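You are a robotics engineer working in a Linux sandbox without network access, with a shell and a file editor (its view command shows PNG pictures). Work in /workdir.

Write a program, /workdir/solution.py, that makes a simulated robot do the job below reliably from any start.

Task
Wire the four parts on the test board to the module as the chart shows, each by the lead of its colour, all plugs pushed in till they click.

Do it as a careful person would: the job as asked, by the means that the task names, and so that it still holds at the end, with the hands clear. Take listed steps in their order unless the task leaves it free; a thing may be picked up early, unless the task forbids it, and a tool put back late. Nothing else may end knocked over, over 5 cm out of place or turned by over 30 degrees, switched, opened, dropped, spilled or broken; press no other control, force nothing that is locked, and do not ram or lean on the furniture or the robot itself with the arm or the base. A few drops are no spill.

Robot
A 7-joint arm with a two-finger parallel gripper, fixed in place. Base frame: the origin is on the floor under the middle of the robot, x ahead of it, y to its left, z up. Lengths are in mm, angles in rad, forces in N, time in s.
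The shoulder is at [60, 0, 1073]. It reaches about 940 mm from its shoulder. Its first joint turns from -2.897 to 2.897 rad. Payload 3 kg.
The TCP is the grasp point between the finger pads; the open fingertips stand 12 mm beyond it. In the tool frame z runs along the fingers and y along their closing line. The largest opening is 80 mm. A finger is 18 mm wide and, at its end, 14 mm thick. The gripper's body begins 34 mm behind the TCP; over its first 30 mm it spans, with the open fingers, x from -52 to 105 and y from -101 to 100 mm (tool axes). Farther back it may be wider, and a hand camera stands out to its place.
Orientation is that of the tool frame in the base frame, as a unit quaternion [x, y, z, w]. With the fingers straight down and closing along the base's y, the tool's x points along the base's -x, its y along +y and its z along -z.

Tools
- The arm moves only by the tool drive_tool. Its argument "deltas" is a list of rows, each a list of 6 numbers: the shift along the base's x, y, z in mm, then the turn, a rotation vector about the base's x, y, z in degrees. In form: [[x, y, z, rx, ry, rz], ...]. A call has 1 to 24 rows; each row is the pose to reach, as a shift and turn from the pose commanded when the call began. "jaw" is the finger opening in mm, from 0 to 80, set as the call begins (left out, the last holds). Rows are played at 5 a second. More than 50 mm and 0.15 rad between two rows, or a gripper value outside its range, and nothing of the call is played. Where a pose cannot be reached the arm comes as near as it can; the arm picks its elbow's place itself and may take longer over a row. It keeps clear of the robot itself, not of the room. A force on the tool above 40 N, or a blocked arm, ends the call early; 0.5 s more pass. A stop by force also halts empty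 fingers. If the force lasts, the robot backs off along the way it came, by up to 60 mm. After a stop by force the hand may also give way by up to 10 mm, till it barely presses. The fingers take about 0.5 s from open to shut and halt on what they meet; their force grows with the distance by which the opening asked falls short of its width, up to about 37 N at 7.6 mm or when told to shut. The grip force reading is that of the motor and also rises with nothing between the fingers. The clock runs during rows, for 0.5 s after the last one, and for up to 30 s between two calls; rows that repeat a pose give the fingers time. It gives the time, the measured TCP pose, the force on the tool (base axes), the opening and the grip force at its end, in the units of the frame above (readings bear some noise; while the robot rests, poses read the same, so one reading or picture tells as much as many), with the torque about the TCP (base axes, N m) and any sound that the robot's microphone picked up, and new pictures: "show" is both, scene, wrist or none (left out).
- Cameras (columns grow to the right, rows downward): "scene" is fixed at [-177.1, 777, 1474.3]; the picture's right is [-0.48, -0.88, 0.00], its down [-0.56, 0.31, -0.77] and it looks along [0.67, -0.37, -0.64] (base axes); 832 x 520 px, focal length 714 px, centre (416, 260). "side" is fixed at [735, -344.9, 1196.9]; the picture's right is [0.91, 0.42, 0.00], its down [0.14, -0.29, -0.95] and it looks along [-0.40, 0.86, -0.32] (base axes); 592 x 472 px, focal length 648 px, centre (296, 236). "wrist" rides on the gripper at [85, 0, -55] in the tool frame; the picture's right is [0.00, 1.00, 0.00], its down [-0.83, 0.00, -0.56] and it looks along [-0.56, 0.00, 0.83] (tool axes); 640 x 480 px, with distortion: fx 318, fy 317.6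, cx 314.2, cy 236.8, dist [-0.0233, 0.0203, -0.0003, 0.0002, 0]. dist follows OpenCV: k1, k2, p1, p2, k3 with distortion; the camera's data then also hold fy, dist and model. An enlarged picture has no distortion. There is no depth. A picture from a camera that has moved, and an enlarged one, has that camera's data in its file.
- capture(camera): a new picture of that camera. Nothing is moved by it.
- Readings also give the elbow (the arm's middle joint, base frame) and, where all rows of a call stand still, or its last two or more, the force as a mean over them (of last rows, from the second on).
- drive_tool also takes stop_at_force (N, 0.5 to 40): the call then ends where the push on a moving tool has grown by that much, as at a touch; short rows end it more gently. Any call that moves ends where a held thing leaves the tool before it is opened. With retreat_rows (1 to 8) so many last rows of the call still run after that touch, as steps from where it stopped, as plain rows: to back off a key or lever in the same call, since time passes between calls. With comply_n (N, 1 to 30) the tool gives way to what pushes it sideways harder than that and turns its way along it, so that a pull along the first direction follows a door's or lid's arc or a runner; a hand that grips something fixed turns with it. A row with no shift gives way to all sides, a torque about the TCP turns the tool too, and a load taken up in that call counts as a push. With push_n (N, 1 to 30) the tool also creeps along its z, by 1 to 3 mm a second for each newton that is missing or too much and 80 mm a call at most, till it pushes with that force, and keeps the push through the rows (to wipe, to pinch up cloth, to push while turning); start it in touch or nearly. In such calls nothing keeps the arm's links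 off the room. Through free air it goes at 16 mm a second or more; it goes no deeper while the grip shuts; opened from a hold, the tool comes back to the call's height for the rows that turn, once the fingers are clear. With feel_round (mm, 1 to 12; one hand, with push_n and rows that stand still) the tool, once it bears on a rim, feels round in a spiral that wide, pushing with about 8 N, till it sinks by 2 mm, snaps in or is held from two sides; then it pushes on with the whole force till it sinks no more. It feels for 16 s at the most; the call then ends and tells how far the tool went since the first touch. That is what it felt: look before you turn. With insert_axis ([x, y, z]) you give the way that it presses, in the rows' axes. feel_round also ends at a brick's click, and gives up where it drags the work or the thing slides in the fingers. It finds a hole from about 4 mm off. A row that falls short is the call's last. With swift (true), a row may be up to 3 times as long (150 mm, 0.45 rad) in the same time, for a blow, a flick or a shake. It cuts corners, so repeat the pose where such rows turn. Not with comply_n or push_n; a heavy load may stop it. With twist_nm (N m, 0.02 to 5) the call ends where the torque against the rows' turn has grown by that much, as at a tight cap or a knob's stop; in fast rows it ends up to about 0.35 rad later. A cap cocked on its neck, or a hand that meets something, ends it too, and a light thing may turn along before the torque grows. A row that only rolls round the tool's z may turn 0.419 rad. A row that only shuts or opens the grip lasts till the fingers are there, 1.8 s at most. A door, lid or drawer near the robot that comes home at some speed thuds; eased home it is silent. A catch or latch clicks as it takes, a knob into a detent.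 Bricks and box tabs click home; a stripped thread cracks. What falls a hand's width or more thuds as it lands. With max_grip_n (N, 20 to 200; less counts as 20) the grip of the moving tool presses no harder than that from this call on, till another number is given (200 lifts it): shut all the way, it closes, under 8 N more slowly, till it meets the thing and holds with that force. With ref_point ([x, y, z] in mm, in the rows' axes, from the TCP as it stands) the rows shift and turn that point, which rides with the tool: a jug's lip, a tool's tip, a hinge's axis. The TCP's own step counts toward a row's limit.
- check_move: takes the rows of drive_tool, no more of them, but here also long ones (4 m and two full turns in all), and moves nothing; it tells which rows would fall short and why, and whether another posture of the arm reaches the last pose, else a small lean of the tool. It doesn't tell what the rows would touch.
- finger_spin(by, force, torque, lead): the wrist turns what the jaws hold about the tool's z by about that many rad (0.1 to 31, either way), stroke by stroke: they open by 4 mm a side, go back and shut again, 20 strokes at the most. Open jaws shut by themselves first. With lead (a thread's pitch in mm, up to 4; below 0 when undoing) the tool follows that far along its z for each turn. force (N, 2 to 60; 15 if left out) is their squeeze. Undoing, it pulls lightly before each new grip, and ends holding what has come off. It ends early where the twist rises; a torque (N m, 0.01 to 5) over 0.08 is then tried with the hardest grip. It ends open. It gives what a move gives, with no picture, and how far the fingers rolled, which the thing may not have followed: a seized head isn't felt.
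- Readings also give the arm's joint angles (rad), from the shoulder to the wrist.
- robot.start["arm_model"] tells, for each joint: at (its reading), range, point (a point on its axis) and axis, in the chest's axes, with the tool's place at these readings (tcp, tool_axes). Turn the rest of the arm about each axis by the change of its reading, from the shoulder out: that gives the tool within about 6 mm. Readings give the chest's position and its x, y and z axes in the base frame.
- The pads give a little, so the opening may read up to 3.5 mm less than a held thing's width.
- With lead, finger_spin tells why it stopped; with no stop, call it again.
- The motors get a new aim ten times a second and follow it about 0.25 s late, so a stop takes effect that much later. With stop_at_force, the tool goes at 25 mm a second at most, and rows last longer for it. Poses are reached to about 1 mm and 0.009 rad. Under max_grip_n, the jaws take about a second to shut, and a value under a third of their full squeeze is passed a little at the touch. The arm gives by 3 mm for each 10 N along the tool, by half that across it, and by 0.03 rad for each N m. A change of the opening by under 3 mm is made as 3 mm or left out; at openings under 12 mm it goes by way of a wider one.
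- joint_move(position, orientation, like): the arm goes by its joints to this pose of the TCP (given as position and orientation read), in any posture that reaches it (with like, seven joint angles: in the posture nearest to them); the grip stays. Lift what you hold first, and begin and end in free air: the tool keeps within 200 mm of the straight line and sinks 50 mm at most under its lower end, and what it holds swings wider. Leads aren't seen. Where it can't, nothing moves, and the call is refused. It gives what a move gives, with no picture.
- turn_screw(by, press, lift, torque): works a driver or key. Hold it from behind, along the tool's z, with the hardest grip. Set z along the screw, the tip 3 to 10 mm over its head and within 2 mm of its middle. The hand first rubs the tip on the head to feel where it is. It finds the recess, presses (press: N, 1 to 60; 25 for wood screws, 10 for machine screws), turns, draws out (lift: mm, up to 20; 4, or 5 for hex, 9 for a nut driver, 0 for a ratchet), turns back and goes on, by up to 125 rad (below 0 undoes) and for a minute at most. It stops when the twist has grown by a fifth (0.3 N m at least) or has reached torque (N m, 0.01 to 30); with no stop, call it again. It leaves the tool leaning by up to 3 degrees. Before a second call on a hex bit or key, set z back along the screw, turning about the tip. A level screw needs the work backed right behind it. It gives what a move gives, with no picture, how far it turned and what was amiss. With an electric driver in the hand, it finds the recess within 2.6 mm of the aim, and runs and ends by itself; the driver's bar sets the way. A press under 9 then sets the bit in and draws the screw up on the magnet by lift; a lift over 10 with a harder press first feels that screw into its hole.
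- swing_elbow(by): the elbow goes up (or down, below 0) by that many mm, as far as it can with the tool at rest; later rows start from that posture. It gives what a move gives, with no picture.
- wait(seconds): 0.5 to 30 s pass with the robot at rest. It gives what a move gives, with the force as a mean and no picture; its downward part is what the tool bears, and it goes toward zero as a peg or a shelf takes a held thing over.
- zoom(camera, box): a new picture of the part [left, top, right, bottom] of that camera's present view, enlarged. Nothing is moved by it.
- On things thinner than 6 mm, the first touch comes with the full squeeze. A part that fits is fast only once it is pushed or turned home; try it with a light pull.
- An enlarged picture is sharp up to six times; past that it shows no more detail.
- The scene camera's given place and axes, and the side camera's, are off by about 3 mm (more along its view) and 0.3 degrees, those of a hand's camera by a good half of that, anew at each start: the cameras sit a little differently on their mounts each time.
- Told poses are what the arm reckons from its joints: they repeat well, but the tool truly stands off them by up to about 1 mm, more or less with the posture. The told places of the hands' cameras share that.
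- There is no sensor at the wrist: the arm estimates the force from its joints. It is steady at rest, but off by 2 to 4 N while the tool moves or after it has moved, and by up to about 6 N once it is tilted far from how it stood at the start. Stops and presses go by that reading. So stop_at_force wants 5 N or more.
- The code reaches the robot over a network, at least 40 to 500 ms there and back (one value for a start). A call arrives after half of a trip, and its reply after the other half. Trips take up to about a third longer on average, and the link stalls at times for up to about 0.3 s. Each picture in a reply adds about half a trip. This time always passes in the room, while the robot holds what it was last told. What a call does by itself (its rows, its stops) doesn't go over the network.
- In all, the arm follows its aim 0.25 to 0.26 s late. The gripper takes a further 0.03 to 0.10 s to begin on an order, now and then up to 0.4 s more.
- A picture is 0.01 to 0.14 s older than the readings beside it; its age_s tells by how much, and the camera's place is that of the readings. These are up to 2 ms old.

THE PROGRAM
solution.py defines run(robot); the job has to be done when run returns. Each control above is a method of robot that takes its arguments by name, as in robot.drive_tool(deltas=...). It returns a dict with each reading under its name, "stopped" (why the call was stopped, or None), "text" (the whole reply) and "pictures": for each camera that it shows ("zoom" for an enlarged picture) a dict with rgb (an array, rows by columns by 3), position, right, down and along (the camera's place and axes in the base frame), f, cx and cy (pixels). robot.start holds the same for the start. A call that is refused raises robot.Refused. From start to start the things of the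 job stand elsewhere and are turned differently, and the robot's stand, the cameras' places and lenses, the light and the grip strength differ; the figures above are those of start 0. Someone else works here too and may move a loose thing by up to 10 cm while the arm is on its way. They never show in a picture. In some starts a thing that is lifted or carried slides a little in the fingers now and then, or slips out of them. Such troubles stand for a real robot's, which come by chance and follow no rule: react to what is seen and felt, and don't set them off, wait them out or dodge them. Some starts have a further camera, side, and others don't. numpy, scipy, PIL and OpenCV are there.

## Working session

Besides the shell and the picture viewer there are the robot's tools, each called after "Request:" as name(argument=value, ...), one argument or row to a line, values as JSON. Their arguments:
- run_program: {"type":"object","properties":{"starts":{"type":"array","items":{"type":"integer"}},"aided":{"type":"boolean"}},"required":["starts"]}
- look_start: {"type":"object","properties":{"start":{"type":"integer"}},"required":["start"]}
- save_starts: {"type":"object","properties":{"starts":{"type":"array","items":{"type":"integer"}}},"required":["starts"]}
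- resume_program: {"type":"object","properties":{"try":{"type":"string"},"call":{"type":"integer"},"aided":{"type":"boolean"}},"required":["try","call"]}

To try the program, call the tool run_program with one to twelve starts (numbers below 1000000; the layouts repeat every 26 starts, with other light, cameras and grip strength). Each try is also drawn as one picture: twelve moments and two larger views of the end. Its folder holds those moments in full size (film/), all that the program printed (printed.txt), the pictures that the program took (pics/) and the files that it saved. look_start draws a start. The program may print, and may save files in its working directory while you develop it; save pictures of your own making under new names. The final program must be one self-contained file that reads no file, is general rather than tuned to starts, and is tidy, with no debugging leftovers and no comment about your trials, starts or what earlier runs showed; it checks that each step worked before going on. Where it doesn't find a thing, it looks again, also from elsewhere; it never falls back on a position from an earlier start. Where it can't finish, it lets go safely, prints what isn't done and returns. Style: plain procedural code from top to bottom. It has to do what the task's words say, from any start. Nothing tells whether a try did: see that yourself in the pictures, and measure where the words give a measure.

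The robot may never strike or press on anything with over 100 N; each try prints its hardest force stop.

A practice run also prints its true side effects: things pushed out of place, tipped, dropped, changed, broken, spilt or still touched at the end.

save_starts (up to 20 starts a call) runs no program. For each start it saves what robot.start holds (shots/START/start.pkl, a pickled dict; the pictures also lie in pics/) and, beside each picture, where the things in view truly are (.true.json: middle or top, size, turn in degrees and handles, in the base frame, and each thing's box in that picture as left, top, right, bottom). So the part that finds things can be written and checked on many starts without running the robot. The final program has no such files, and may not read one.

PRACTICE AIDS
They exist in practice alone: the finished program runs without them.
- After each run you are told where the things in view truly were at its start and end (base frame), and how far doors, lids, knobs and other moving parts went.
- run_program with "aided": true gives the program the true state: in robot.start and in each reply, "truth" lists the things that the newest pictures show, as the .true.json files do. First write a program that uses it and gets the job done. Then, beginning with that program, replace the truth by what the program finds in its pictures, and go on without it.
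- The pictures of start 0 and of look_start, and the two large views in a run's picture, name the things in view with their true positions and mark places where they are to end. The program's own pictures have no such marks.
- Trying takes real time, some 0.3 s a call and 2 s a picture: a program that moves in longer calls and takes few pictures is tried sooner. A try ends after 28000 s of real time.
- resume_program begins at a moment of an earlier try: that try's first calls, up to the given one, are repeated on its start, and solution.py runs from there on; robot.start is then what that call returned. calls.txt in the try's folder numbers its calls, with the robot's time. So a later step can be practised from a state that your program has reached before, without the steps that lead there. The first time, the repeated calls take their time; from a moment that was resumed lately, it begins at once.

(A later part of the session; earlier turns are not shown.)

```bash
cd /workdir && sed -n 420,900p solution.py
```

```text
def search_board(view):
    """The best place for the board within reach, with its sockets towards the robot."""
    spots = grid(np.arange(-600, 950, 14), np.arange(-950, 950, 14), [BENCH_HEIGHT])
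    reach = np.hypot(spots[:, 0], spots[:, 1])
    spots = spots[(reach > 350) & (reach < 1000) & in_picture(view, project(view, spots))]
    if not len(spots):
        return None, 0.0
    bearing = np.degrees(np.arctan2(spots[:, 1], spots[:, 0]))
    best, best_score = None, -1.0
    for skew in range(-48, 49, 3):
        frames = np.c_[spots, bearing + skew]
        scores = board_match(view, frames)
        if scores.max() > best_score:
            best, best_score = frames[np.argmax(scores)], scores.max()
    return refine_board(view, best)


def socket_map(view, y, reach):
    """For shifts (y, z) of a socket, the contrast at the weakest side of its dark opening."""
    step = 0.2
    half_y, half_z = (round(h / step) for h in SOCKET_HALF)
    n = round(reach / step)
    ys, zs = (np.arange(-n - h - 4, n + h + 5) * step for h in (half_y, half_z))
    face = np.log(sample(brightness(view), project(view, plane_points(0, y + ys, SOCKET_Z + zs))) + 8)
    upright, level = cv2.blur(face, (2 * half_z - 5, 2)), cv2.blur(face, (2, 2 * half_y - 5))

    def shifted(image, dy, dz):
        return image[half_y + 4 + dy:, half_z + 4 + dz:][:2 * n + 1, :2 * n + 1]

    sides = [shifted(upright, s * (half_y + 1), 0) - shifted(upright, s * (half_y - 4), 0) for s in (1, -1)]
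    sides += [shifted(level, 0, s * (half_z + 1)) - shifted(level, 0, s * (half_z - 4)) for s in (1, -1)]
    return np.min(sides, 0), np.arange(-n, n + 1) * step


def socket_middle(view, y, z):
    """The middle of a socket's opening on the plane x = 0, from its four edges."""
    across = np.arange(-0.9, 0.91, 0.05)
    middle = np.array([0.0, y, z])
    for axis, other in ((1, 2), (2, 1)):
        edges = []
        for side in (1, -1):
            points = np.tile(middle, (len(across), 15, 1))
            points[..., axis] += side * (SOCKET_HALF[axis - 1] + across[:, None])
            points[..., other] += np.linspace(-0.7, 0.7, 15) * SOCKET_HALF[other - 1]
            profile = sample(brightness(view), project(view, points)).mean(1)
            slope = np.convolve(np.gradient(profile), np.hanning(7), "same")
            edges.append(across[0] + 0.05 * peak_at(slope))
        middle[axis] += (edges[0] - edges[1]) / 2
    return middle


def see_sockets(view, ys, reach):
    """Where the picture shows these sockets, on the plane x = 0. None if one is missing."""
    maps = [socket_map(view, y, reach) for y in ys]
    shifts = maps[0][1]
    together = sum(cv2.dilate(np.clip(m, 0, 0.5), disc(41)) + 0.1 * m for m, _ in maps)
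    i, j = np.unravel_index(np.argmax(together), together.shape)
    near = np.hypot(*np.meshgrid(shifts - shifts[i], shifts - shifts[j], indexing="ij")) < 8
    found = []
    for y, (contrast, _) in zip(ys, maps):
        i, j = np.unravel_index(np.argmax(np.where(near, contrast, -1)), contrast.shape)
        if contrast[i, j] < 0.08:
            return None
        found.append(socket_middle(view, y + shifts[i], SOCKET_Z + shifts[j]))
    return found


def fit_board(sightings):
    """The level frame that puts the sockets where they were seen, and the worst miss."""
    def misses(change):
        frame = pose(*change)
        out = [change / 300]
        for view, y, pixel in sightings:
            point = place(frame, [0, y, SOCKET_Z])
            out.append((project(view, point) - pixel) * np.linalg.norm(point - eye_of(view)) / view.focal)
        return np.concatenate(out)

    fit = least_squares(misses, np.zeros(4))
    return compose(state.frame, pose(*fit.x)), np.abs(fit.fun).max()


def board_pictures():
    """Pictures that may show the board: the fixed cameras', then the hand camera's from all round."""
    for name, picture in state.robot.start["pictures"].items():
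        if name != "wrist":
            yield make_view(picture)
    for bearing in (45, 0, 90, -45):
        state.frame = pose(yaw=bearing)
        move(pose(420, 0, BENCH_HEIGHT + 420), jaw=80.0)
        state.frame = pose()
        yield look()


def measure_sockets():
    """Look closely at all sockets and set the board's frame by them; False if they don't fit."""
    sightings = []
    for (x, z), ys in itertools.product(((-15, 0), (0, 25), (-25, 10)), (PORT_Y, PART_Y[:2], PART_Y[2:])):
        if any(y in ys for _, y, _ in sightings):
            continue
        travel(pose(x, np.mean(ys), TRAVEL_HEIGHT + z), jaw=80.0)
        view = look([-10, np.mean(ys), 35], 400)
        seen = see_sockets(view, ys, 28)
        if seen is not None:
            new = [(view, y, project(view, point)) for y, point in zip(ys, seen)]
            frame, miss = fit_board(sightings + new)
            if miss < 1.5:
                sightings += new
                state.frame = frame if len(sightings) > 2 else state.frame
    return len(sightings) >= 6


def find_board():
    """Find the board, and on the way tune the hand camera's place and colours."""
    first = hand_view(state.robot.start["pictures"]["wrist"])
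    views = [first] if gap() > 79 else []
    for picture in board_pictures():
        state.frame = pose()
        frame, score = search_board(picture)
        if score < 0.3:
            continue
        state.frame, state.gains = pose(*frame), np.ones(3)
        for spot in (CHART_SPOTS[0], LOOKOUTS[0]):
            travel(spot, jaw=80.0)
            views.append(look())
        calibrate_camera(views, gap())
        change, score = refine_board(views[-1], np.zeros(4))
        state.frame = compose(state.frame, pose(*change * (score > 0.1)))
        table = grid(range(-250, -60, 10), range(-250, 250, 10), [0])
        grey = np.median(sample(views[-1].image, project(views[-1], table)), 0)
        state.gains = grey.mean() / grey
        if measure_sockets():
            return
    raise Trouble("the test board was not found")


# ---------------------------------------------------------------- the chart

def bars_in(view, colour):
    """The ends, left and right, of the longest straight strokes of a colour."""
    own = cv2.morphologyEx(np.uint8(colour_map(view, colour) > 0.4), cv2.MORPH_CLOSE, np.ones((1, 9)))
    _, labels, stats, _ = cv2.connectedComponentsWithStats(own)
    left = project(view, [200, 10, 100]) - project(view, [200, 0, 100])
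    bars = []
    for k in 1 + np.flatnonzero(stats[1:, cv2.CC_STAT_WIDTH] > 40):
        pixels = np.argwhere(labels == k)[:, ::-1]
        middle = pixels.mean(0)
        axes = np.linalg.eigh(np.cov(pixels.T))[1].T
        across, along = axes @ (pixels - middle).T
        if np.ptp(across) < 0.2 * np.ptp(along):
            ends = middle + np.outer([along.min() - 0.5, along.max() + 0.5], axes[1])
            bars.append(ends[np.argsort(-ends @ left)])
    return sorted(bars, key=lambda ends: -np.linalg.norm(ends[1] - ends[0]))[:3]


def chart_rows(view):
    """The colours from the top row down, and the map from (way along a bar, row) to pixels."""
    layout = grid(range(4), [0, 1])[:, ::-1].copy()
    down = project(view, [200, 0, 90]) - project(view, [200, 0, 100])
    for bars in itertools.product(*(bars_in(view, colour) for colour in COLOURS)):
        order = np.argsort([ends.mean(0) @ down for ends in bars])
        ends = np.vstack([bars[i] for i in order])
        mapping = cv2.findHomography(layout, ends)[0]
        if mapping is not None and np.abs(cv2.perspectiveTransform(layout[None], mapping)[0] - ends).max() < 3:
            return [COLOURS[i] for i in order], mapping
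    return None, None


def likeness(writing, patch):
    """How well a piece of writing is found in a larger patch, at about its size."""
    return max(cv2.matchTemplate(patch, cv2.resize(writing, None, fx=fx, fy=fy), cv2.TM_CCOEFF_NORMED).max()
               for fx, fy in grid(np.arange(0.8, 1.21, 0.025), np.arange(0.8, 1.21, 0.1)))


def pair_up(writings, patches):
    """For each writing, the patch that shows the same. None if that is not clear."""
    scores = np.array([[likeness(writing, patch) for patch in patches] for writing in writings])
    partners, ranked = scores.argmax(1), np.sort(scores, 1)
    clear = len(set(partners)) == len(writings) and (ranked[:, -1] > np.maximum(ranked[:, -2] + 0.06, 0.6)).all()
    return partners if clear else None


def chart_wiring(chart, board):
    """For each colour the y of its two sockets, by matching the chart's letters and words to the board's."""
    colours, mapping = chart_rows(chart)
    if colours is None:
        return None

    def on_chart(row, start, end, size):
        patch = grid(row + np.linspace(-0.27, 0.27, size[0]), np.linspace(start, end, size[1]))[:, ::-1]
        return sample(brightness(chart), cv2.perspectiveTransform(patch.reshape(*size, 2).copy(), mapping))

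    def on_board(x, y, z, half_width):
        points = plane_points(x - np.arange(-17, 17, 0.5), y - np.arange(-half_width, half_width, 0.5), z)
        return sample(brightness(board), project(board, points))

    ports = pair_up([on_chart(row, -0.21, -0.03, (30, 34)) for row in range(4)],
                    [on_board(17, y, MODULE_TOP, 20) for y in PORT_Y])
    parts = pair_up([on_chart(row, 1.05, 1.57, (30, 112)) for row in range(4)],
                    [on_board(-21, y, BOARD_TOP, 42) for y in PART_Y])
    if ports is None or parts is None:
        return None
    return {colour: (PORT_Y[i], PART_Y[j]) for colour, i, j in zip(colours, ports, parts)}


def read_chart():
    for spot in CHART_SPOTS:
        travel(spot, jaw=80.0)
        chart = look()
        travel(LOOKOUTS[0])
        wiring = chart_wiring(chart, look())
        if wiring:
            return wiring
    raise Trouble("the chart could not be read")


# ---------------------------------------------------------------- seeing plugs

def body_corners():
    signs = grid([-1, 1], [-1, 1], [-1, 1])
    rounding = unit(grid([0, 1], [0, 1], [0, 1])[1:])
    return (signs[:, None] * (BODY_HALF + 1.2 * (rounding - 1))).reshape(-1, 3)


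def ring(x, radius):
    angles = np.arange(8) * np.pi / 4
    return np.c_[np.full(8, x), radius * np.cos(angles), radius * np.sin(angles)]


BODY = body_corners()
NOSE = np.vstack([grid([13, NOSE_TIP - 2], [-5.5, 5.5], [-3.2, 3.2]), grid([NOSE_TIP], [-4.7, 4.7], [-2.4, 2.4])])
SLEEVE = np.vstack([ring(-13, 5.0), ring(-22, 3.8), ring(-32, 3.8)])


def hull_of(pixels):
    return cv2.convexHull(pixels.astype(np.float32), returnPoints=False).ravel()


def covered(pixels, cover):
    """Which of the pixels lie within the convex outline of the pixels in cover."""
    corners = cover[hull_of(cover)]
    edges = np.roll(corners, -1, 0) - corners
    offsets = pixels[:, None] - corners
    return (edges[:, 0] * offsets[..., 1] - edges[:, 1] * offsets[..., 0] >= 0).all(1)


def outline(view, plug, shape):
    """Points along the outline of a convex piece of a plug, and their outward normals in the picture."""
    pixels = project(view, place(plug, shape))
    hull = hull_of(pixels)
    points, normals = [np.zeros((0, 3))], [np.zeros((0, 2))]
    for i, j in zip(hull, np.roll(hull, -1)):
        count = int(np.linalg.norm(shape[j] - shape[i]) / 0.8)
        if count >= 4:
            points.append(np.linspace(shape[i], shape[j], count + 2)[1:-1])
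            normals.append(np.tile(unit(pixels[j] - pixels[i])[::-1] * [1, -1], (count, 1)))
    return np.vstack(points), np.vstack(normals)


def plug_edges(view, colour, plug, reach, hidden=None):
    """Pair a plug's expected outline with the edges that the picture shows within reach (mm) of it."""
    scale = view.focal[0] / np.linalg.norm(plug[:3] - eye_of(view))
    body, nose, sleeve = (project(view, place(plug, s)) for s in (BODY, NOSE, SLEEVE))
    steps = np.arange(-round(2 * reach * scale) - 6, round(2 * reach * scale) + 7) / 2
    pieces = []
    for shape in (BODY, NOSE):
        points, normals = outline(view, plug, shape)
        pixels = project(view, place(plug, points))
        keep = in_picture(view, pixels, 6)
        if hidden is not None:
            keep &= ~hidden(points)
        if shape is BODY:
            keep &= ~covered(pixels, sleeve)
            if unplace(plug, eye_of(view))[0] > NOSE_TIP:
                keep &= ~covered(pixels, nose)
        else:
            keep &= ~covered(pixels, body) & (points[:, 0] > BODY_HALF[0] + 1)
        points, normals, pixels = points[keep], normals[keep], pixels[keep]
        if not len(points):
            continue
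        along = np.array([-0.3, 0, 0.3])[:, None, None, None] * scale * (normals[:, None, ::-1] * [1, -1])
        scan = pixels[:, None] + steps[:, None] * normals[:, None] + along
        rgb = sample(view.image, scan).mean(0)
        own = sample(colour_map(view, colour), scan).mean(0)
        if shape is BODY:
            signal = colour_strength(rgb, colour)
            edge = np.roll(own, 5, 1) - np.roll(own, -5, 1) > 0.5
        else:
            signal = rgb.mean(-1)
            inner, outer = np.roll(signal, 4, 1), np.roll(signal, -4, 1)
            edge = (inner > 1.05 * outer + 1) & (np.roll(own, 4, 1) < 0.3)
        slope = -cv2.Sobel(signal, cv2.CV_32F, 1, 0, ksize=1)
        slope = cv2.GaussianBlur(slope, (7, 1), 1.2)
        edge &= (slope >= np.roll(slope, 1, 1)) & (slope > np.roll(slope, -1, 1)) & (slope > 0)
        edge[:, :5] = edge[:, -5:] = False
        merit = np.where(edge, slope / (1 + (steps / (reach * scale)) ** 2), 0)
        offsets = np.array([steps[k - 1] + peak_at(s[k - 1:k + 2]) / 2 if k else np.nan
                            for s, k in zip(slope, merit.argmax(1))])
        pieces.append((points, normals / scale, pixels + offsets[:, None] * normals))
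    return pieces


def fit_plug(views, colour, start, expected, slack, frame=None, hidden=None):
    """Fit a plug's pose to its outline in the views, and give the share that agrees, as a mean over four sides.

    The pose is sought in frame, from start on. It is drawn towards the expected one, less so the larger the slack.
    """
    frame = pose() if frame is None else frame
    found = start.copy()
    for reach in (4.0, 3.0, 2.0, 1.5, 1.1, 0.8):
        pairs = [(view, *piece) for view in views
                 for piece in plug_edges(view, colour, compose(frame, found), reach, hidden)]
        if not pairs:
            return found, 0.0

        def misses(p):
            return np.concatenate([((project(view, place(frame, place(p, points))) - seen) * normals).sum(1)
                                   for view, points, normals, seen in pairs])

        for _ in range(3):
            miss = misses(found)
            seen = np.isfinite(miss)
            slopes = np.array([misses(found + 0.01 * e) - miss for e in np.eye(6)]).T[seen] / 0.01
            weighted = slopes.T / (1 + (miss[seen] / (0.2 * reach)) ** 2) ** 2 / (0.4 * reach) ** 2
            found -= np.linalg.solve(weighted @ slopes + np.diag(slack ** -2.0),
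                                     weighted @ miss[seen] + (found - expected) / slack ** 2)
    agrees = np.abs(np.nan_to_num(misses(found), nan=9)) < 0.3 * len(views)
    facing = np.concatenate([np.round(np.arctan2(*normals.T) / (np.pi / 2)) % 4 for _, _, normals, _ in pairs])
    return found, float(np.mean([agrees[facing == side].sum() / max((facing == side).sum(), 3) for side in range(4)]))


def rest_height(points):
    """The height of what a plug would lie on at these points: the board or the table."""
    on_board = (points[..., 0] > BOARD_FRONT) & (np.abs(points[..., 1]) < BOARD_HALF)
    return np.where(on_board, BOARD_TOP, 0.0)


def along_sight(view, point, z):
    """The point at height z that the view shows at the same pixel."""
    eye = eye_of(view)
    return eye + (point - eye) * (z - eye[2]) / (point[2] - eye[2])


def plug_blobs(view, colour, area):
    """Patches of a lead's colour that are too thick for its cord, as points at a lying plug's height."""
    xs, ys = np.arange(*area[:2], 1.0), np.arange(*area[2:], 1.0)
    pixels = project(view, plane_points(xs, ys, BODY_HALF[2]))
    own = np.uint8(sample(colour_map(view, colour), pixels) > 0.5)
    others = np.uint8(sample(any_lead(view, but=colour), pixels) > 0.3)
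    own |= cv2.morphologyEx(own, cv2.MORPH_CLOSE, disc(9)) & cv2.dilate(others, disc(3))
    _, _, stats, middles = cv2.connectedComponentsWithStats(cv2.morphologyEx(own, cv2.MORPH_OPEN, disc(11)))
    points = []
    for size, (y, x) in zip(stats[1:, cv2.CC_STAT_AREA], middles[1:]):
        if 110 < size < 2500:
            # A large patch may be two plugs that touch.
            spread = grid([-8, 8], [-8, 8], [0]) if size > 800 else np.zeros((1, 3))
            points += list([xs[0] + x, ys[0] + y, BODY_HALF[2]] + spread)
    return points


def rough_plug(view, colour, point):
    """The level pose near a point that looks most like a plug, and how much so (0 to 1)."""
    span = np.arange(-12, 13, 2.0)
    frames = np.r_[point, 0] + grid(span, span, [0], np.arange(-180, 180, 7.5))
    own, others = colour_map(view, colour), any_lead(view, but=colour)

    def share(image, *points):
        return sample(image, project(view, place_level(frames, grid(*points)))).mean(1)

    body = share(np.maximum(own, 0.7 * others), [-9, -3, 3, 9], [-5.5, 0, 5.5], [-3, 3])
    sleeve = share(np.maximum(own, 0.5 * others), [-15, -18, -21, -24], [0], [0])
    beside = (share(own, [-8, 0, 8], [-14, 14], [0]) + share(own, [-20], [-10, 10], [0])) / 2
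    nose = share(own, [18, 21], [-3, 3], [2])
    pale = share(brightness(view), [17, 20], [-2, 2], [3]) / (share(brightness(view), [17, 26], [-13, 13], [0]) + 1)
    scores = 0.5 * body + 0.3 * sleeve - 0.3 * beside - 0.3 * nose + 0.2 * np.clip((pale - 1) / 0.35, 0, 1)
    return pose(*frames[np.argmax(scores)]), float(scores.max())


def seated_pose(y, short=0.0):
    """The pose of a plug in the socket at y, or so many mm short of it."""
    return pose(-BODY_HALF[0] - short, y, SOCKET_Z)


def sits_in(plug, y):
    """Whether a plug in this pose is fully in the socket at y; its cord may pull it askew."""
    depth, aside, above = place(plug, [BODY_HALF[0], 0, 0]) - [0, y, SOCKET_Z]
    return -1.2 < depth < 2.5 and abs(aside) < 5 and abs(above) < 4 and np.abs(plug[3:5]).max() < 15


def loose_plugs(view, colour):
    """The rough poses of the plugs of a colour that the view shows outside the sockets."""
    taken = [along_sight(view, seated_pose(y)[:3], BODY_HALF[2]) for y in state.seated]
    found = []
    for point in plug_blobs(view, colour, (-360, 130, -420, 420)):
        on_fixture = point[0] > 18 and abs(point[1]) < BOARD_HALF + 20
        if not on_fixture and all(np.linalg.norm(point - other) > 18 for other in taken):
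            found.append(rough_plug(view, colour, along_sight(view, point, BODY_HALF[2] + rest_height(point))))
    plugs = []
    for plug, score in sorted(found, key=lambda f: -f[1]):
        if score > 0.62 and all(np.linalg.norm(plug[:2] - other[:2]) > 13 for other in plugs):
            plugs.append(plug)
    return plugs


def thickness_map(view, colour, near):
    """How far (mm) each pixel lies within a lead of this colour, for things near a point."""
    scale = view.focal[0] / np.linalg.norm(near - eye_of(view))
    return cv2.distanceTransform(np.uint8(colour_map(view, colour) > 0.5), cv2.DIST_L2, 3) / np.float32(scale)


def within_colour(views, colour, start):
    """The pose near start in which a plug's body and sleeve lie within its colour in all views."""
    points = np.vstack([grid([-1, 1], [-1, 1], [-1, 1]) * (BODY_HALF - 0.6), ring(-22, 2.5)[::2]])
    outside = [cv2.distanceTransform(np.uint8(colour_map(v, colour) < 0.5), cv2.DIST_L2, 3)
               * np.float32(np.linalg.norm(start[:3] - eye_of(v)) / v.focal[0]) for v in views]

    def misses(p):
        return np.r_[(*(sample(image, project(v, place(p, points))) for v, image in zip(views, outside)),
                      (p - start) / [30, 30, 30, 90, 90, 90])]

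    def slopes(p):
        steps = np.diag([0.5, 0.5, 0.5, 2, 2, 2])
        return np.transpose([(misses(p + step) - misses(p - step)) / (2 * step.sum()) for step in steps])

    return least_squares(misses, start, slopes, loss="soft_l1", max_nfev=15).x


def fit_near(views, colour, point):
    """The pose of the plug that the first of two close views shows at a point. None if none fits."""
    top, rear = views
    ray = np.array([along_sight(top, point, z) for z in np.arange(BODY_HALF[2], 85, 1.5)])
    inside = sample(thickness_map(rear, colour, point), project(rear, ray))
    rough, _ = rough_plug(top, colour, ray[np.argmax(np.minimum(inside, 8) - 0.03 * ray[:, 2])])
    best, best_share = None, 0.58
    for yaw, pitch, roll in itertools.product((0, 180), (0, 35, -35), (0, 90, 45, -45)):
        start = within_colour(views, colour, rough + pose(yaw=yaw, pitch=pitch, roll=roll))
        plug, share = fit_plug(views, colour, start, start, np.array([10, 10, 8, 30, 20, 20.0]))
        if share > best_share + 0.1 * (yaw != 0):
            best = pose(*plug[:3], wrap(plug[3], WRIST_MIDDLE), plug[4], (plug[5] + 90) % 180 - 90)
            best_share = share + 0.06
        if share > 0.85:
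            break
    return best


def close_fit(views, colour, guess):
    """The pose of the loose plug nearest to a guess, from two close views. None if none is seen."""
    x, y = guess[:2]
    aim = along_sight(views[0], guess[:3], BODY_HALF[2])
    blobs = plug_blobs(views[0], colour, (x - 55, x + 55, y - 55, y + 55))
    for point in sorted(blobs, key=lambda point: np.linalg.norm(point - aim))[:4]:
        plug = fit_near(views, colour, point)
        if plug is not None and not any(sits_in(plug, y) for y in state.seated):
            return plug
    return None


def inspect_plug(colour, guess, side):
    """Look at a plug from two near places. Gives its pose, or None, and the views."""
    views = []
    for offset in (pose(55, 55 * side, 100), pose(-3, 0, 60)):
        spot = compose(pose(*guess[:3], np.clip(wrap(guess[3], WRIST_MIDDLE), -115, 195)), offset)
        spot[3] = wrap(spot[3], WRIST_MIDDLE)
        spots = (spot + pose(x=-back, z=up) for back, up in grid(range(0, 81, 10), range(0, 46, 5)))
        travel(next((p for p in spots if clearance(p, 60) >= 15), lifted(spot, 260)), jaw=60.0)
        views.append(look(guess[:3], 300))
    return close_fit(views, colour, guess), views


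def plug_in_hand(view, colour, expected):
    """The held plug's pose in the hand's frame, or None if it can't be made out."""
    here = in_board(view.hand)
    best, best_share = None, 0.65
    for roll, x, z, pitch in itertools.product((0, 14, -14), (0, 5, -5), (0, -4), (0, -13, -26, 13, -39, 26)):
        start = expected + pose(x=x, z=z, pitch=pitch, roll=roll)

        def behind_pads(points):
            return (np.abs(points[:, 1]) > 6) & (np.abs(place(start, points)[:, 0] - 3) < 12)

        held, share = fit_plug([view], colour, start, expected, np.array([3, 0.7, 4, 2, 20, 10.0]), here, behind_pads)
```

```bash
cd /workdir && sed -n 900,1448p solution.py
```

```text
        held, share = fit_plug([view], colour, start, expected, np.array([3, 0.7, 4, 2, 20, 10.0]), here, behind_pads)
        if share > best_share:
            best, best_share = held, share + 0.02
        if share > 0.88:
            break
    return best


# ---------------------------------------------------------------- gripping

# What the hand must keep clear of: x from, x to, y from, y to, top. A fingertip may graze the table.
FIXTURES = [(-2000, 2000, -2000, 2000, -0.5), (BOARD_FRONT, 88, -BOARD_HALF, BOARD_HALF, BOARD_TOP),
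            (0, 73, -89, 89, MODULE_TOP), (40, 73, -89, 89, 80), (125, 400, -450, 450, 270),
            *(box for y in PART_Y for box in ((0, 25, y - 15, y + 15, 58), (25, 88, y - 25, y + 25, 70),
                                              (30, 60, y - 13, y + 13, 81)))]
HAND_BODY = np.vstack([grid(np.linspace(-32, 32, 5), np.linspace(-101, 101, 35), [34]),
                       grid([42, 52], [-20, -7, 7, 20], [34]), grid(np.linspace(-120, -60, 7), [-22, 0, 22], [42])])
FINGER = np.array([(x, y, z) for x in np.linspace(-9, 9, 5)  # y from the pad's face outward
                   for y, z in ((0, -12), (7, -12), (14, -12), (14, -3), (14, 6), (20, 14), (26, 22))])
PLUG_SIDE = grid(np.arange(-12.5, 13), [0], np.arange(-6.5, 7))  # a point for each square millimetre


def clearance(p, opening):
    """How far the hand in this pose stays from the table and the board; the body counts 2 mm less."""
    fingers = np.vstack([(FINGER + [0, opening / 2, 0]) * [1, side, 1] for side in (1, -1)])
    boxes = np.array(FIXTURES + [(-35, 0, y - 8, y + 8, SOCKET_Z + 7) for y in state.seated], float).T

    def distance(points):
        x, y, z = place(p, points).T[..., None]
        return np.max([boxes[0] - x, x - boxes[1], boxes[2] - y, y - boxes[3], z - boxes[4]], 0).min()

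    return min(distance(fingers), distance(HAND_BODY) - 2)


def hand_for(plug, held):
    """The hand's pose that brings a held plug to a pose."""
    p = compose(plug, relative(held, pose()))
    p[3] = wrap(p[3], WRIST_MIDDLE)
    return p


def can_insert(held, y, margin=0.4):
    """Whether the hand has the room and the reach to push home a plug that is held this way."""
    end = hand_for(seated_pose(y), held)
    room = min(clearance(end, 18), LONGEST_REACH - np.linalg.norm(arm_for(end)))
    return np.abs(held[[3, 5]]).max() < 45 and room > margin


def cords_round(job, views):
    """Points near the job's plug at which both close views show the core of a cord or of another plug."""
    plug = job.plug
    span = np.arange(-54, 55, 1.5)
    points = grid(plug[0] + span, plug[1] + span, np.arange(2, plug[2] + 22, 1.5))
    x, y, _ = unplace(plug, points).T
    points = points[((np.abs(y) > BODY_HALF[1] + 1) | (x > NOSE_TIP + 2)) & (points[:, 2] > rest_height(points))]
    filled = np.zeros(len(points), bool)
    for name in COLOURS:
        shown, possible = [], []
        for view in views:
            pixels = project(view, points)
            on_plug = np.any([covered(pixels, project(view, place(plug, s))) for s in (1.08 * BODY, SLEEVE)], 0)
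            behind = on_plug & (points[:, 2] < plug[2] + BODY_HALF[2])
            in_core = sample(thickness_map(view, name, plug[:3]), pixels) > 1.0
            shown.append(in_core & ~(on_plug & (name == job.colour)))
            possible.append(shown[-1] | behind)
        filled |= np.all(possible, 0) & np.any(shown, 0)
    from_above = sample(cv2.dilate(any_lead(job.overview), disc(5)), project(job.overview, points), outside=1.0)
    nose = grid(np.arange(BODY_HALF[0], NOSE_TIP, 1.5), np.arange(-4.5, 5, 1.5), np.arange(-3, 4, 1.5))
    return np.vstack([points[filled & (from_above > 0.5)], *(place(other, nose) for other in job.neighbours)])


def overhang(job, views):
    """How far the job's plug has to be drawn back to get from under the cords of other leads."""
    above = grid(np.arange(-15, NOSE_TIP + 4, 1.5), np.arange(-7.5, 8, 1.5), np.arange(8, 45, 1.5))
    points = place(pose(*job.plug[:4]), above)
    filled = np.all([sample(any_lead(view, but=job.colour), project(view, points)) > 0.5
                     for view in (*views, job.overview)], 0)
    return NOSE_TIP + 12 - above[filled, 0].min() if filled.sum() > 50 else 0.0


def pinches(plug, along, yaw, pitch, roll, quarter):
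    """Plain grips of one kind, from the deepest up. With a quarter turn they take the plug by top and bottom."""
    upright = compose(plug, pose(roll=quarter))
    opening = 2 * BODY_HALF[2 if quarter else 1] + 5.5 + 0.03 * abs(roll)
    slanted = compose(upright, pose(along, 0, 0, yaw, pitch, roll))
    slanted[3] = wrap(slanted[3], WRIST_MIDDLE)
    highest = min(14.5, 16.5 - 0.14 * abs(roll))
    if clearance(compose(slanted, pose(z=highest)), opening) < 0.5:
        return
    for rise in np.arange(8, highest + 0.1, 0.5):
        grip = compose(slanted, pose(z=rise))
        squared = compose(pose(along, 0, 0, yaw, pitch), pose(z=rise))
        x, _, z = unplace(squared, PLUG_SIDE).T
        area = ((np.abs(x) < 9) * np.clip(z + FINGER_TIP + 0.5, 0, 1)).sum()
        if area > 45 and clearance(grip, opening) >= 0.5:
            held = relative(compose(pose(roll=quarter), squared), pose())
            yield SimpleNamespace(path=[grip], opening=opening, held=held, cost=1600 / area)


def rolling_grips(plug):
    """Grips for a plug on its side: a fingertip presses on its top and rolls it over between the jaws."""
    floor = rest_height(plug)
    if abs(plug[5]) < 60 or plug[2] > floor + 13:
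        return
    for yaw, side, along in itertools.product((0, 180), (1, -1), (-3, 1)):
        foot = compose(pose(*plug[:2], floor, plug[3]), pose(along, yaw=yaw))
        foot[3] = wrap(foot[3], WRIST_MIDDLE)
        edge = compose(foot, pose(y=side * BODY_HALF[2]))
        path = []
        for angle, press in ((0, -3.0), *((angle, 4.0) for angle in np.linspace(0, 55, 9))):
            touch = place(compose(edge, pose(roll=-side * angle)), [0, -side * 6.5, 2 * BODY_HALF[1]]) - [0, 0, press]
            p = compose(pose(*touch, foot[3], 0, side * 19), pose(0, -side * 10, FINGER_TIP))
            path.append(p + pose(z=np.clip(-clearance(p, 20), 0, 2)))
        if min(clearance(p, 20) for p in path) > -0.1:
            yield SimpleNamespace(path=path, opening=20.0, held=relative(pose(along, 0, 10, yaw), pose()), cost=9)


def ways_to_grip(plug):
    """Families of grips with their awkwardness, the easiest first."""
    ways = [(1.0, rolling_grips(plug))]
    rolls = [0] + [side * roll for roll in (5, 8, 10, 12, 14, 16, 18, 21, 27) for side in (1, -1)]
    for kind in itertools.product((-3, 0, 3, -6, -9, -12, 7, 11), (0, 180), (-10, -5, 0, -20, 15, -30, 30, -45),
                                  rolls, (0, -np.copysign(90, plug[5]))):
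        ways.append((np.abs(np.add(kind, [3, 0, 10, 0, 0])) @ [0.4, 0.06, 0.3, 0.2, 0.06], pinches(plug, *kind)))
    return sorted(ways, key=lambda way: way[0])


def in_the_way(cords, path, opening):
    """How many points of other leads lie where the fingers would be; those close by count in part."""
    x, y, z = np.moveaxis([unplace(p, cords) for p in path], -1, 0)
    depth = np.min([9 - np.abs(x), opening / 2 + 14 - np.abs(y), z + FINGER_TIP], 0).max(0)
    return (np.clip(0.7 + depth / 4, 0, 1) ** 2).sum()


def tried_before(p):
    """How often a pose of the hand like this one has failed."""
    return sum(np.exp(-np.sum((p - other) ** 2) / 100) for other in state.tried)


def plan_grip(plug, cords, y):
    """The best grip on a plug for the socket at y. None if there is none."""
    best, lowest, in_reach = None, np.inf, {}
    for awkwardness, grips in ways_to_grip(plug):
        if awkwardness + 7.5 > lowest:
            break
        for grip in grips:
            first, last = grip.path[0], grip.path[-1]
            crowd = in_the_way(cords, grip.path, grip.opening)
            cost = awkwardness + grip.cost + 6 * np.log1p(crowd / 4) + 8 * tried_before(first)
            cost += 12 * (not can_insert(grip.held, y, 2))
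            if cost < lowest and all(clearance(compose(first, pose(z=z)), grip.opening) > 0 for z in (8, 18, 28)):
                turn = tuple(np.round(first[3:] / 15))
                if turn not in in_reach:
                    in_reach[turn] = reachable(compose(first, pose(z=30)), last)
                if in_reach[turn]:
                    best, lowest, grip.crowd = grip, cost, crowd
    return best


def clutter(job, spot):
    """The share of the table round a spot that leads took up in the overview, the job's plug aside."""
    pixels = project(job.overview, place(spot, grid(range(-24, 25, 2), range(-36, 37, 2), [0])))
    own = covered(pixels, project(job.overview, place(job.plug, np.vstack([1.3 * BODY, SLEEVE]))))
    return np.mean(sample(any_lead(job.overview), pixels, outside=0.2) * ~own)


def bad_place(job, spot):
    """How bad a level spot on the table is for gripping the job's plug there."""
    off_limits = max(spot[0] + 70, -290 - spot[0], abs(spot[1]) - 320, 0)
    cramped = clearance(pose(*spot[:2], 15, spot[3]), 22) < 1
    stretch = 0 if job.mate is None else np.linalg.norm(place(spot, [-40, 0, 0]) - place(job.mate, [-40, 0, 0]))
    repeats = sum(np.linalg.norm(spot[:2] - other[:2]) < 25 for other in state.laid)
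    return 200 * clutter(job, spot) + max(stretch - 200, 0) / 4 + 8 * repeats + 15 * cramped + 5 * off_limits


def nudge(job, cords):
    """Push a plug with the shut fingers to where it has more room."""
    plug = job.plug
    level = pose(*plug[:2], rest_height(plug) + BODY_HALF[2], plug[3])
    shape = place(plug, grid(np.linspace(-BODY_HALF[0], NOSE_TIP, 8), [-6, 0, 6], [0]))
    tips = grid(range(-10, 11), range(-15, 16), [2 - FINGER_TIP])
    tails = grid(range(-70, -35), sorted(state.seated), [SOCKET_Z])  # the cords of the plugs that are in
    options = []
    for heading, way in itertools.product(range(0, 360, 30), (25, 45)):
        lane = level + pose(z=FINGER_TIP + 1.5 - BODY_HALF[2], yaw=heading)
        shift = (compose(lane, pose(way)) - lane) * [1, 1, 0, 0, 0, 0]
        swept = [np.abs(unplace(level + part * shift, cords) - [4, 0, 7]) < [18, 8, 10] for part in (0.2, 0.4, 0.7, 1)]
        goal = bad_place(job, level + shift) + np.all(swept, -1).any(0).sum() / 8
        x, y, _ = unplace(lane, shape).T
        for aside, yaw, pitch in itertools.product((0, 8, -8, 14, -14), range(0, 360, 90), (0, -18)):
            deep, wide = (14, 9) if yaw % 180 else (9, 14)
            if np.abs(y - aside).min() > wide - 4:
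                continue
            start = compose(lane, pose(x[np.abs(y - aside) < wide + 3].min() - deep - 6, aside, -pitch / 8, yaw, pitch))
            start[3] = wrap(start[3], WRIST_MIDDLE)
            end = start + shift * (way + 5) / way
            if abs(start[3] - WRIST_MIDDLE) < 150 and min(clearance(start, 0), clearance(end, 0)) > 1:
                beneath = sample(any_lead(job.overview), project(job.overview, place(start, tips))).sum()
                cost = goal + beneath + in_the_way(cords, [start], 0) + 30 * tried_before(start)
                path = np.linspace(start, end, 4)
                cost += in_the_way(cords, path, 0) / 30 + 4 * in_the_way(tails, path, 0) + (abs(aside) + abs(pitch)) / 4
                options.append((cost, start, end, level + shift))
    for _, start, end, spot in sorted(options, key=lambda option: option[0])[:12]:
        if reachable(start + pose(z=40), start, end):
            state.tried.append(start)
            state.laid.append(spot)
            move(lifted(start, hand()[2]), start + pose(z=25), jaw=0.0)
            if feel_to(start) < 5:
                feel_to(end + hand() - start)
            move(hand() + pose(z=40))
            return
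    raise Trouble(f"there is no way to get at the {job.colour} plug")


def holding(held):
    """Whether the opening is that of a plug held this way."""
    return -1.7 < gap() - 2 * BODY_HALF[1 if abs(held[5]) < 45 else 2] < 0.4


def let_go():
    """Open the fingers a little and draw them out."""
    set_jaw(max(gap(), 2 * BODY_HALF[1]) + 9)
    drive(compose(hand(), pose(z=40)), step=20)


def take(grip):
    """Close the fingers on a plug."""
    first = grip.path[0]
    state.tried.append(first)
    move(compose(first, pose(z=28)), jaw=float(grip.opening))
    if feel_to(first) > 2.8 or len(grip.path) > 1 and not drive(*grip.path[1:], step=4):
        move(compose(first, pose(z=40)))
        raise Trouble("the fingers did not get down to the plug")
    set_jaw(0)
    if not holding(grip.held):
        let_go()
        raise Trouble("the fingers did not close on the plug's sides")
    state.tried.pop()


def carry(held, *targets):
    if not drive(*targets, step=25) or not holding(held):
        raise Trouble("the plug was lost or held back on the way")


def lift(plug, grip, back):
    """Lift a plug that has been taken, after drawing it back by so many mm where there is room."""
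    here = grip.path[-1]
    drawn = here + pose(*place(pose(yaw=plug[3]), [-back, 0, 0.06 * back]))
    if back and clearance(drawn, 2 * BODY_HALF[1]) > 0:
        here = drawn
        carry(grip.held, here)
    up = compose(here, pose(z=30))
    carry(grip.held, up, pose(*lifted(up + pose(z=15), CARRY_HEIGHT + rest_height(up))[:4]))


def lay_down(job, held):
    """Put the held plug on a clear spot nearby, to be taken anew."""
    now = compose(hand(), held)
    heading = np.clip(wrap(now[3], 0.0 if abs(held[3]) > 90 else WRIST_MIDDLE), -90, 90)
    spots = [pose(x, now[1] + y, BODY_HALF[2], heading + yaw)
             for x, y, yaw in grid(range(-260, -70, 20), range(-100, 101, 20), (0, 20, -20))]

    def cost(spot):
        beyond_wrist = abs(wrap(spot[3] - held[3] - WRIST_MIDDLE)) > 150
        near_board = max(spot[0] + 130, 0)  # its cord may make the plug slide once it is let go
        detour = np.linalg.norm((spot - now)[[0, 1, 3]])
        return bad_place(job, spot) + near_board / 4 + detour / 10 + 1000 * beyond_wrist

    spot = min(spots, key=cost)
    state.laid.append(spot)
    lowest = min(place(held, np.vstack([BODY, NOSE]))[:, 2].min(), -FINGER_TIP)
    spot = pose(*spot[:2], 1 - lowest, wrap(spot[3] - held[3], WRIST_MIDDLE))
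    if drive(lifted(hand(), CARRY_HEIGHT), lifted(spot, CARRY_HEIGHT), spot + pose(z=15), step=25):
        feel_to(spot)
    let_go()


def trace_cord(job):
    """Level poses along the cord from the job's plug on, as the overview shows it. They point away from the plug."""
    view = job.overview
    image = np.maximum(colour_map(view, job.colour), 0.5 * any_lead(view))
    bends = grid([0], [0], [0], range(-36, 37, 4))
    spots = [compose(pose(*job.plug[:4]), pose(-20, yaw=180))]
    for _ in range(30):
        frames = spots[-1][:4] + bends
        shown = sample(image, project(view, place_level(frames, grid(range(2, 17, 2), [-1, 0, 1], [0])))).mean(1)
        if shown.max() < 0.3:
            break
        spots.append(compose(pose(*frames[np.argmax(shown - (bends[:, 3] / 120) ** 2)]), pose(5)))
    return [pose(*along_sight(view, spot[:3], rest_height(spot) + 8), spot[3]) for spot in spots[4:]]


def tow(job):
    """Pinch a plug's cord where there is room, and draw the plug away from the board by it. False if there is none."""
    view, opening = job.overview, 24.0
    footprint = grid(range(-12, 13), range(-27, 28), [8 - FINGER_TIP])
    options = []
    for (i, spot), aside, yaw in itertools.product(enumerate(trace_cord(job)), (0, 4, -4), (180, 0)):
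        start = compose(pose(*spot[:2], rest_height(spot) + FINGER_TIP + 0.5, spot[3]), pose(y=aside, yaw=yaw))
        start[3] = wrap(start[3], WRIST_MIDDLE)
        if abs(start[3] - WRIST_MIDDLE) < 150 and clearance(start, opening) > 0.5:
            crowd = sample(any_lead(view) + 3 * any_lead(view, but=job.colour), project(view, place(start, footprint)))
            options.append((crowd.sum() / 10 + i + abs(aside) + 2 * (yaw == 0) + 10 * tried_before(start), start, spot))
    level = pose(*job.plug[:2], BODY_HALF[2], job.plug[3])
    shifts = [pose(*shift) for shift in grid(range(-105, -44, 15), range(-60, 61, 15))]
    for _, start, spot in sorted(options, key=lambda option: option[0])[:4]:
        along_cord = compose(spot, pose(60)) - spot
        shift = min(shifts, key=lambda s: bad_place(job, level + s) + np.linalg.norm(s - along_cord) / 5)
        raised = start + pose(z=8)
        if reachable(start + pose(z=40), start, raised + shift):
            state.tried.append(start)
            state.laid.append(level + shift)
            travel(start + pose(z=28), jaw=opening)
            if feel_to(start) < 3:
                set_jaw(0)
                if gap() > 1 and feel_to(raised) < 3:
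                    feel_to(raised + shift)
            let_go()
            return True
    return False


# ---------------------------------------------------------------- plugging in

NOSE_LENGTH = NOSE_TIP - BODY_HALF[0]
STANDOFF = NOSE_LENGTH + 17
GIVE = 0.27  # mm by which the arm gives for each newton of the push
HARDEST_PUSH = 31.0


def sight(job, held):
    """From one picture of plug and socket: how the plug is held, and the pose it has when home."""
    view = look(place(hand(), place(held, [3, 0, 0])), 230)
    held = plug_in_hand(view, job.colour, held)
    if held is None:
        raise Trouble("the plug is not seen in the fingers")
    home = seated_pose(job.y)
    seen = see_sockets(view, [job.y], 3)
    if seen is not None and np.abs(seen[0][1:] - home[1:3]).max() < 2.5:
        home[1:3] += 0.7 * (seen[0][1:] - home[1:3])
    return held, home


def push_home(end, held):
    """Push the held plug along x, step by step, till it clicks. At the pose end the hand has it home."""
    state.clicked = False
    rest = force()[0]
    target = end + pose(x=max(hand()[0] - end[0], -NOSE_LENGTH) + 4.5)
    for _ in range(8):
        stopped = not drive(target, step=1.5)
        push, short = rest - force()[0], end[0] - hand()[0]
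        on_rim = push > 12 and short > NOSE_LENGTH - 1.8
        if state.clicked or stopped or on_rim or push > HARDEST_PUSH - 3 or short < -2 or not holding(held):
            break
        target[0] += min(4.0, (HARDEST_PUSH - push) * GIVE)
    drive(hand())
    return state.clicked


def plug_in(job, held):
    """Carry the held plug to its socket and push it in. False if it had to be laid down for a new grip."""
    before = hand_for(seated_pose(job.y, STANDOFF), held)
    carry(held, lifted(before, CARRY_HEIGHT) - pose(x=12), before)
    for dy, dz in ((0, 0), (0, 0), (0, 0.7), (0, -0.7), (0.9, 0), (-0.9, 0)):
        held, home = sight(job, held)
        if not can_insert(held, job.y):
            break
        end = hand_for(home + pose(y=dy, z=dz), held)
        carry(held, end - pose(x=NOSE_LENGTH + 3.5))
        if push_home(end, held):
            let_go()
            return True
        drive(hand() - pose(x=12), step=4)
        carry(held, hand_for(seated_pose(job.y, STANDOFF), held))
    lay_down(job, held)
    return False


def is_home(colour, y):
    """Look whether a plug of this colour sits fully in the socket at y."""
    for x, across in ((-5, 0), (10, 25), (10, -25)):
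        travel(pose(x, y + across, TRAVEL_HEIGHT), jaw=80.0)
        view = look(seated_pose(y)[:3], 200)
        for yaw in (0, 8, -8):
            start = compose(pose(0, y, SOCKET_Z, yaw), pose(-BODY_HALF[0]))
            plug, share = fit_plug([view], colour, start, start, np.array([4, 1, 0.3, 3, 1, 2.0]))
            if share > 0.5 and sits_in(plug, y):
                return True
    return False


# ---------------------------------------------------------------- the job

MOST_ROUNDS = 50
PATIENCE = 10  # setbacks with one lead before another gets its turn


def jobs_in_view(view, colour, ends):
    """For each loose plug of a lead: its rough pose, its socket and the plug at the other end."""
    sockets = sorted(y for y in ends if y not in state.seated)
    plugs = loose_plugs(view, colour)[:len(sockets)] if sockets else []
    mates = [seated_pose(y) for y in ends if y in state.seated] or [None]
    if len(plugs) == 2:
        # The plug on the left goes to the socket on the left, so that the cord stays uncrossed.
        left = sum(turn_of(p).apply([0, 1, 0]) for p in plugs) + [0, 0.5, 0]
        plugs.sort(key=lambda p: p[:3] @ left)
        mates = plugs[::-1]
    elif plugs:
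        sockets.sort(key=lambda y: abs(y - plugs[0][1]))
    return [SimpleNamespace(colour=colour, plug=plug, y=y, mate=mate, overview=view)
            for plug, y, mate in zip(plugs, sockets, mates)]


def times_not_found(plug):
    """How often a close look has failed to show a plug at this place."""
    return sum(np.linalg.norm(plug[:2] - other[:2]) < 15 for other in state.not_found)


def choose_job(wiring):
    """Look over the table for the next plug: that of the lead in hand, else the nearest to the board.

    In this order no finished lead comes to lie across one that has yet to be lifted.
    """
    def turn(colour):
        return sum(state.setbacks[y] for y in wiring[colour]) // PATIENCE, colour != state.lead

    def doubts(job):
        return (job.mate is None) + times_not_found(job.plug)

    def rank(job):
        return doubts(job) // 2, turn(job.colour), doubts(job), 100 * (state.setbacks[job.y] // 2) - job.plug[0]

    due = min(turn(colour) for colour, ends in wiring.items() if not state.seated.issuperset(ends))
    jobs = []
    for spot in LOOKOUTS:
        return_to(spot)
        view = look()
        jobs += [job for colour, ends in wiring.items() for job in jobs_in_view(view, colour, ends)]
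        best = min(jobs, key=rank, default=None)
        if best is None:
            continue
        best.neighbours = [job.plug for job in jobs if job.overview is best.overview and job is not best]
        if not doubts(best) and turn(best.colour) == due:
            break
    return best


def uncover(job):
    """Note that a plug was not made out from near. If that goes on, draw it from under what hides it."""
    state.not_found.append(job.plug)
    in_socket = np.linalg.norm(along_sight(job.overview, job.plug[:3], SOCKET_Z) - seated_pose(job.y)[:3]) < 15
    if times_not_found(job.plug) > 2 and not in_socket:
        state.checked.clear()
        tow(job)


def connect(job):
    """Take one plug and put it into its socket. False if it was only moved to where it can be taken better."""
    state.lead = job.colour
    plug, views = inspect_plug(job.colour, job.plug, side=(-1) ** state.setbacks[job.y])
    if plug is None:
        uncover(job)
        raise Trouble(f"the {job.colour} plug is not where it was seen")
    job.plug = plug
    if sits_in(job.plug, job.y):
        state.checked.add(job.y)
        return True
    state.checked.clear()
    cords = cords_round(job, views)
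    grip = plan_grip(job.plug, cords, job.y)
    if grip is None or state.misses[job.y] >= (1 if grip.crowd > 50 else 3):
        state.misses[job.y] = 0
        by_board = plug[0] > BOARD_FRONT - 28 and state.setbacks[job.y] % 3 < 2
        if not (by_board and tow(job)):
            nudge(job, cords)
        return False
    state.misses[job.y] += 1
    take(grip)
    state.misses[job.y] = 0
    sticks_in_socket = job.plug[0] > -NOSE_TIP - 2 and job.plug[2] > SOCKET_Z - 8
    lift(job.plug, grip, NOSE_LENGTH + 6 if sticks_in_socket else overhang(job, views))
    if can_insert(grip.held, job.y):
        return plug_in(job, grip.held)
    lay_down(job, grip.held)
    return False


def free_the_hand(job):
    """After a setback: put down whatever is still held, and lift the hand."""
    if job is not None and 2 < gap() < 19 and state.reply["grasp_force"] > 8:
        lay_down(job, pose(3, 0, -12))
    drive(lifted(hand(), TRAVEL_HEIGHT), step=20)


def check_sockets(colours, sockets):
    """Those of the sockets whose plug has been seen to be home since anything was last handled."""
    return_to(LOOKOUTS[0])
    state.checked |= {y for y in sorted(sockets) if y not in state.checked and is_home(colours[y], y)}
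    return state.checked.intersection(sockets)


def wire(wiring):
    """Put in plug after plug, till all are seen to be home."""
    colours = {y: colour for colour, ends in wiring.items() for y in ends}
    for _ in range(MOST_ROUNDS):
        job = None
        try:
            if state.popped:
                state.popped = False
                state.seated = check_sockets(colours, state.seated)
            job = choose_job(wiring) if len(state.seated) < len(colours) else None
            if job is None:
                state.seated = check_sockets(colours, colours)
                if len(state.seated) == len(colours):
                    return
            elif connect(job):
                state.seated.add(job.y)
            else:
                state.setbacks[job.y] += 1
        except (Trouble, state.robot.Refused) as trouble:
            print("Trying again:", trouble)
            if job is not None:
                state.setbacks[job.y] += 1
            free_the_hand(job)
    missing = sorted({colours[y] for y in colours if y not in state.seated})
    raise Trouble(f"these leads are not plugged in at both ends: {', '.join(missing) or 'not checked'}")


def init_state(robot):
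    state.robot, state.reply, state.frame = robot, robot.start, pose()
    state.clicked = state.popped = False
    state.aim, state.gains, state.camera_shift = hand_in_base(), np.ones(3), np.zeros(3)
    state.seated, state.checked, state.lead, state.postures = set(), set(), None, {}
    state.setbacks, state.misses = Counter(), Counter()
    state.tried, state.not_found, state.laid = [], [], []


def run(robot):
    init_state(robot)
    mount_camera(robot.start["pictures"]["wrist"])
    try:
        find_board()
        wire(read_chart())
        print("Done: all plugs are in their sockets.")
    except (Trouble, robot.Refused) as trouble:
        print("Not done:", trouble)
    if state.postures:
        drive(lifted(hand(), TRAVEL_HEIGHT), LOOKOUTS[0], jaw=80.0)
```

```bash
cd /workdir && cat > dev/unused.py <<'E'
import ast,sys,collections
src=open('solution.py').read(); t=ast.parse(src)
loads=collections.Counter(n.id for n in ast.walk(t) if isinstance(n,ast.Name) and isinstance(n.ctx,ast.Load))
for n in t.body:
    if isinstance(n,(ast.FunctionDef,ast.ClassDef)) and not loads[n.name]: print('unused def',n.name)
    if isinstance(n,ast.Assign):
        for m in ast.walk(n):
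            if isinstance(m,ast.Name) and isinstance(m.ctx,ast.Store) and not loads[m.id]: print('unused const',m.id)
for f in ast.walk(t):
    if isinstance(f,ast.FunctionDef):
        l={n.id for n in ast.walk(f) if isinstance(n,ast.Name) and isinstance(n.ctx,ast.Load)}
        s={n.id for n in ast.walk(f) if isinstance(n,ast.Name) and isinstance(n.ctx,ast.Store)}|{a.arg for a in f.args.args}
        u=s-l-{'_'}
        if u: print(f.name,u)
at=collections.Counter((n.attr,type(n.ctx).__name__) for n in ast.walk(t) if isinstance(n,ast.Attribute) and isinstance(n.value,ast.Name) and n.value.id=='state')
print([k for k,c in at if c=='Store' and not at[(k,'Load')]])
E
python3 dev/unused.py; grep -n -i -E "note\(|debug|open\(|trial|start [0-9]|pickle|truth" solution.py; cp solution.py solution_final_v19.py
```

```text
unused def run
[]
```

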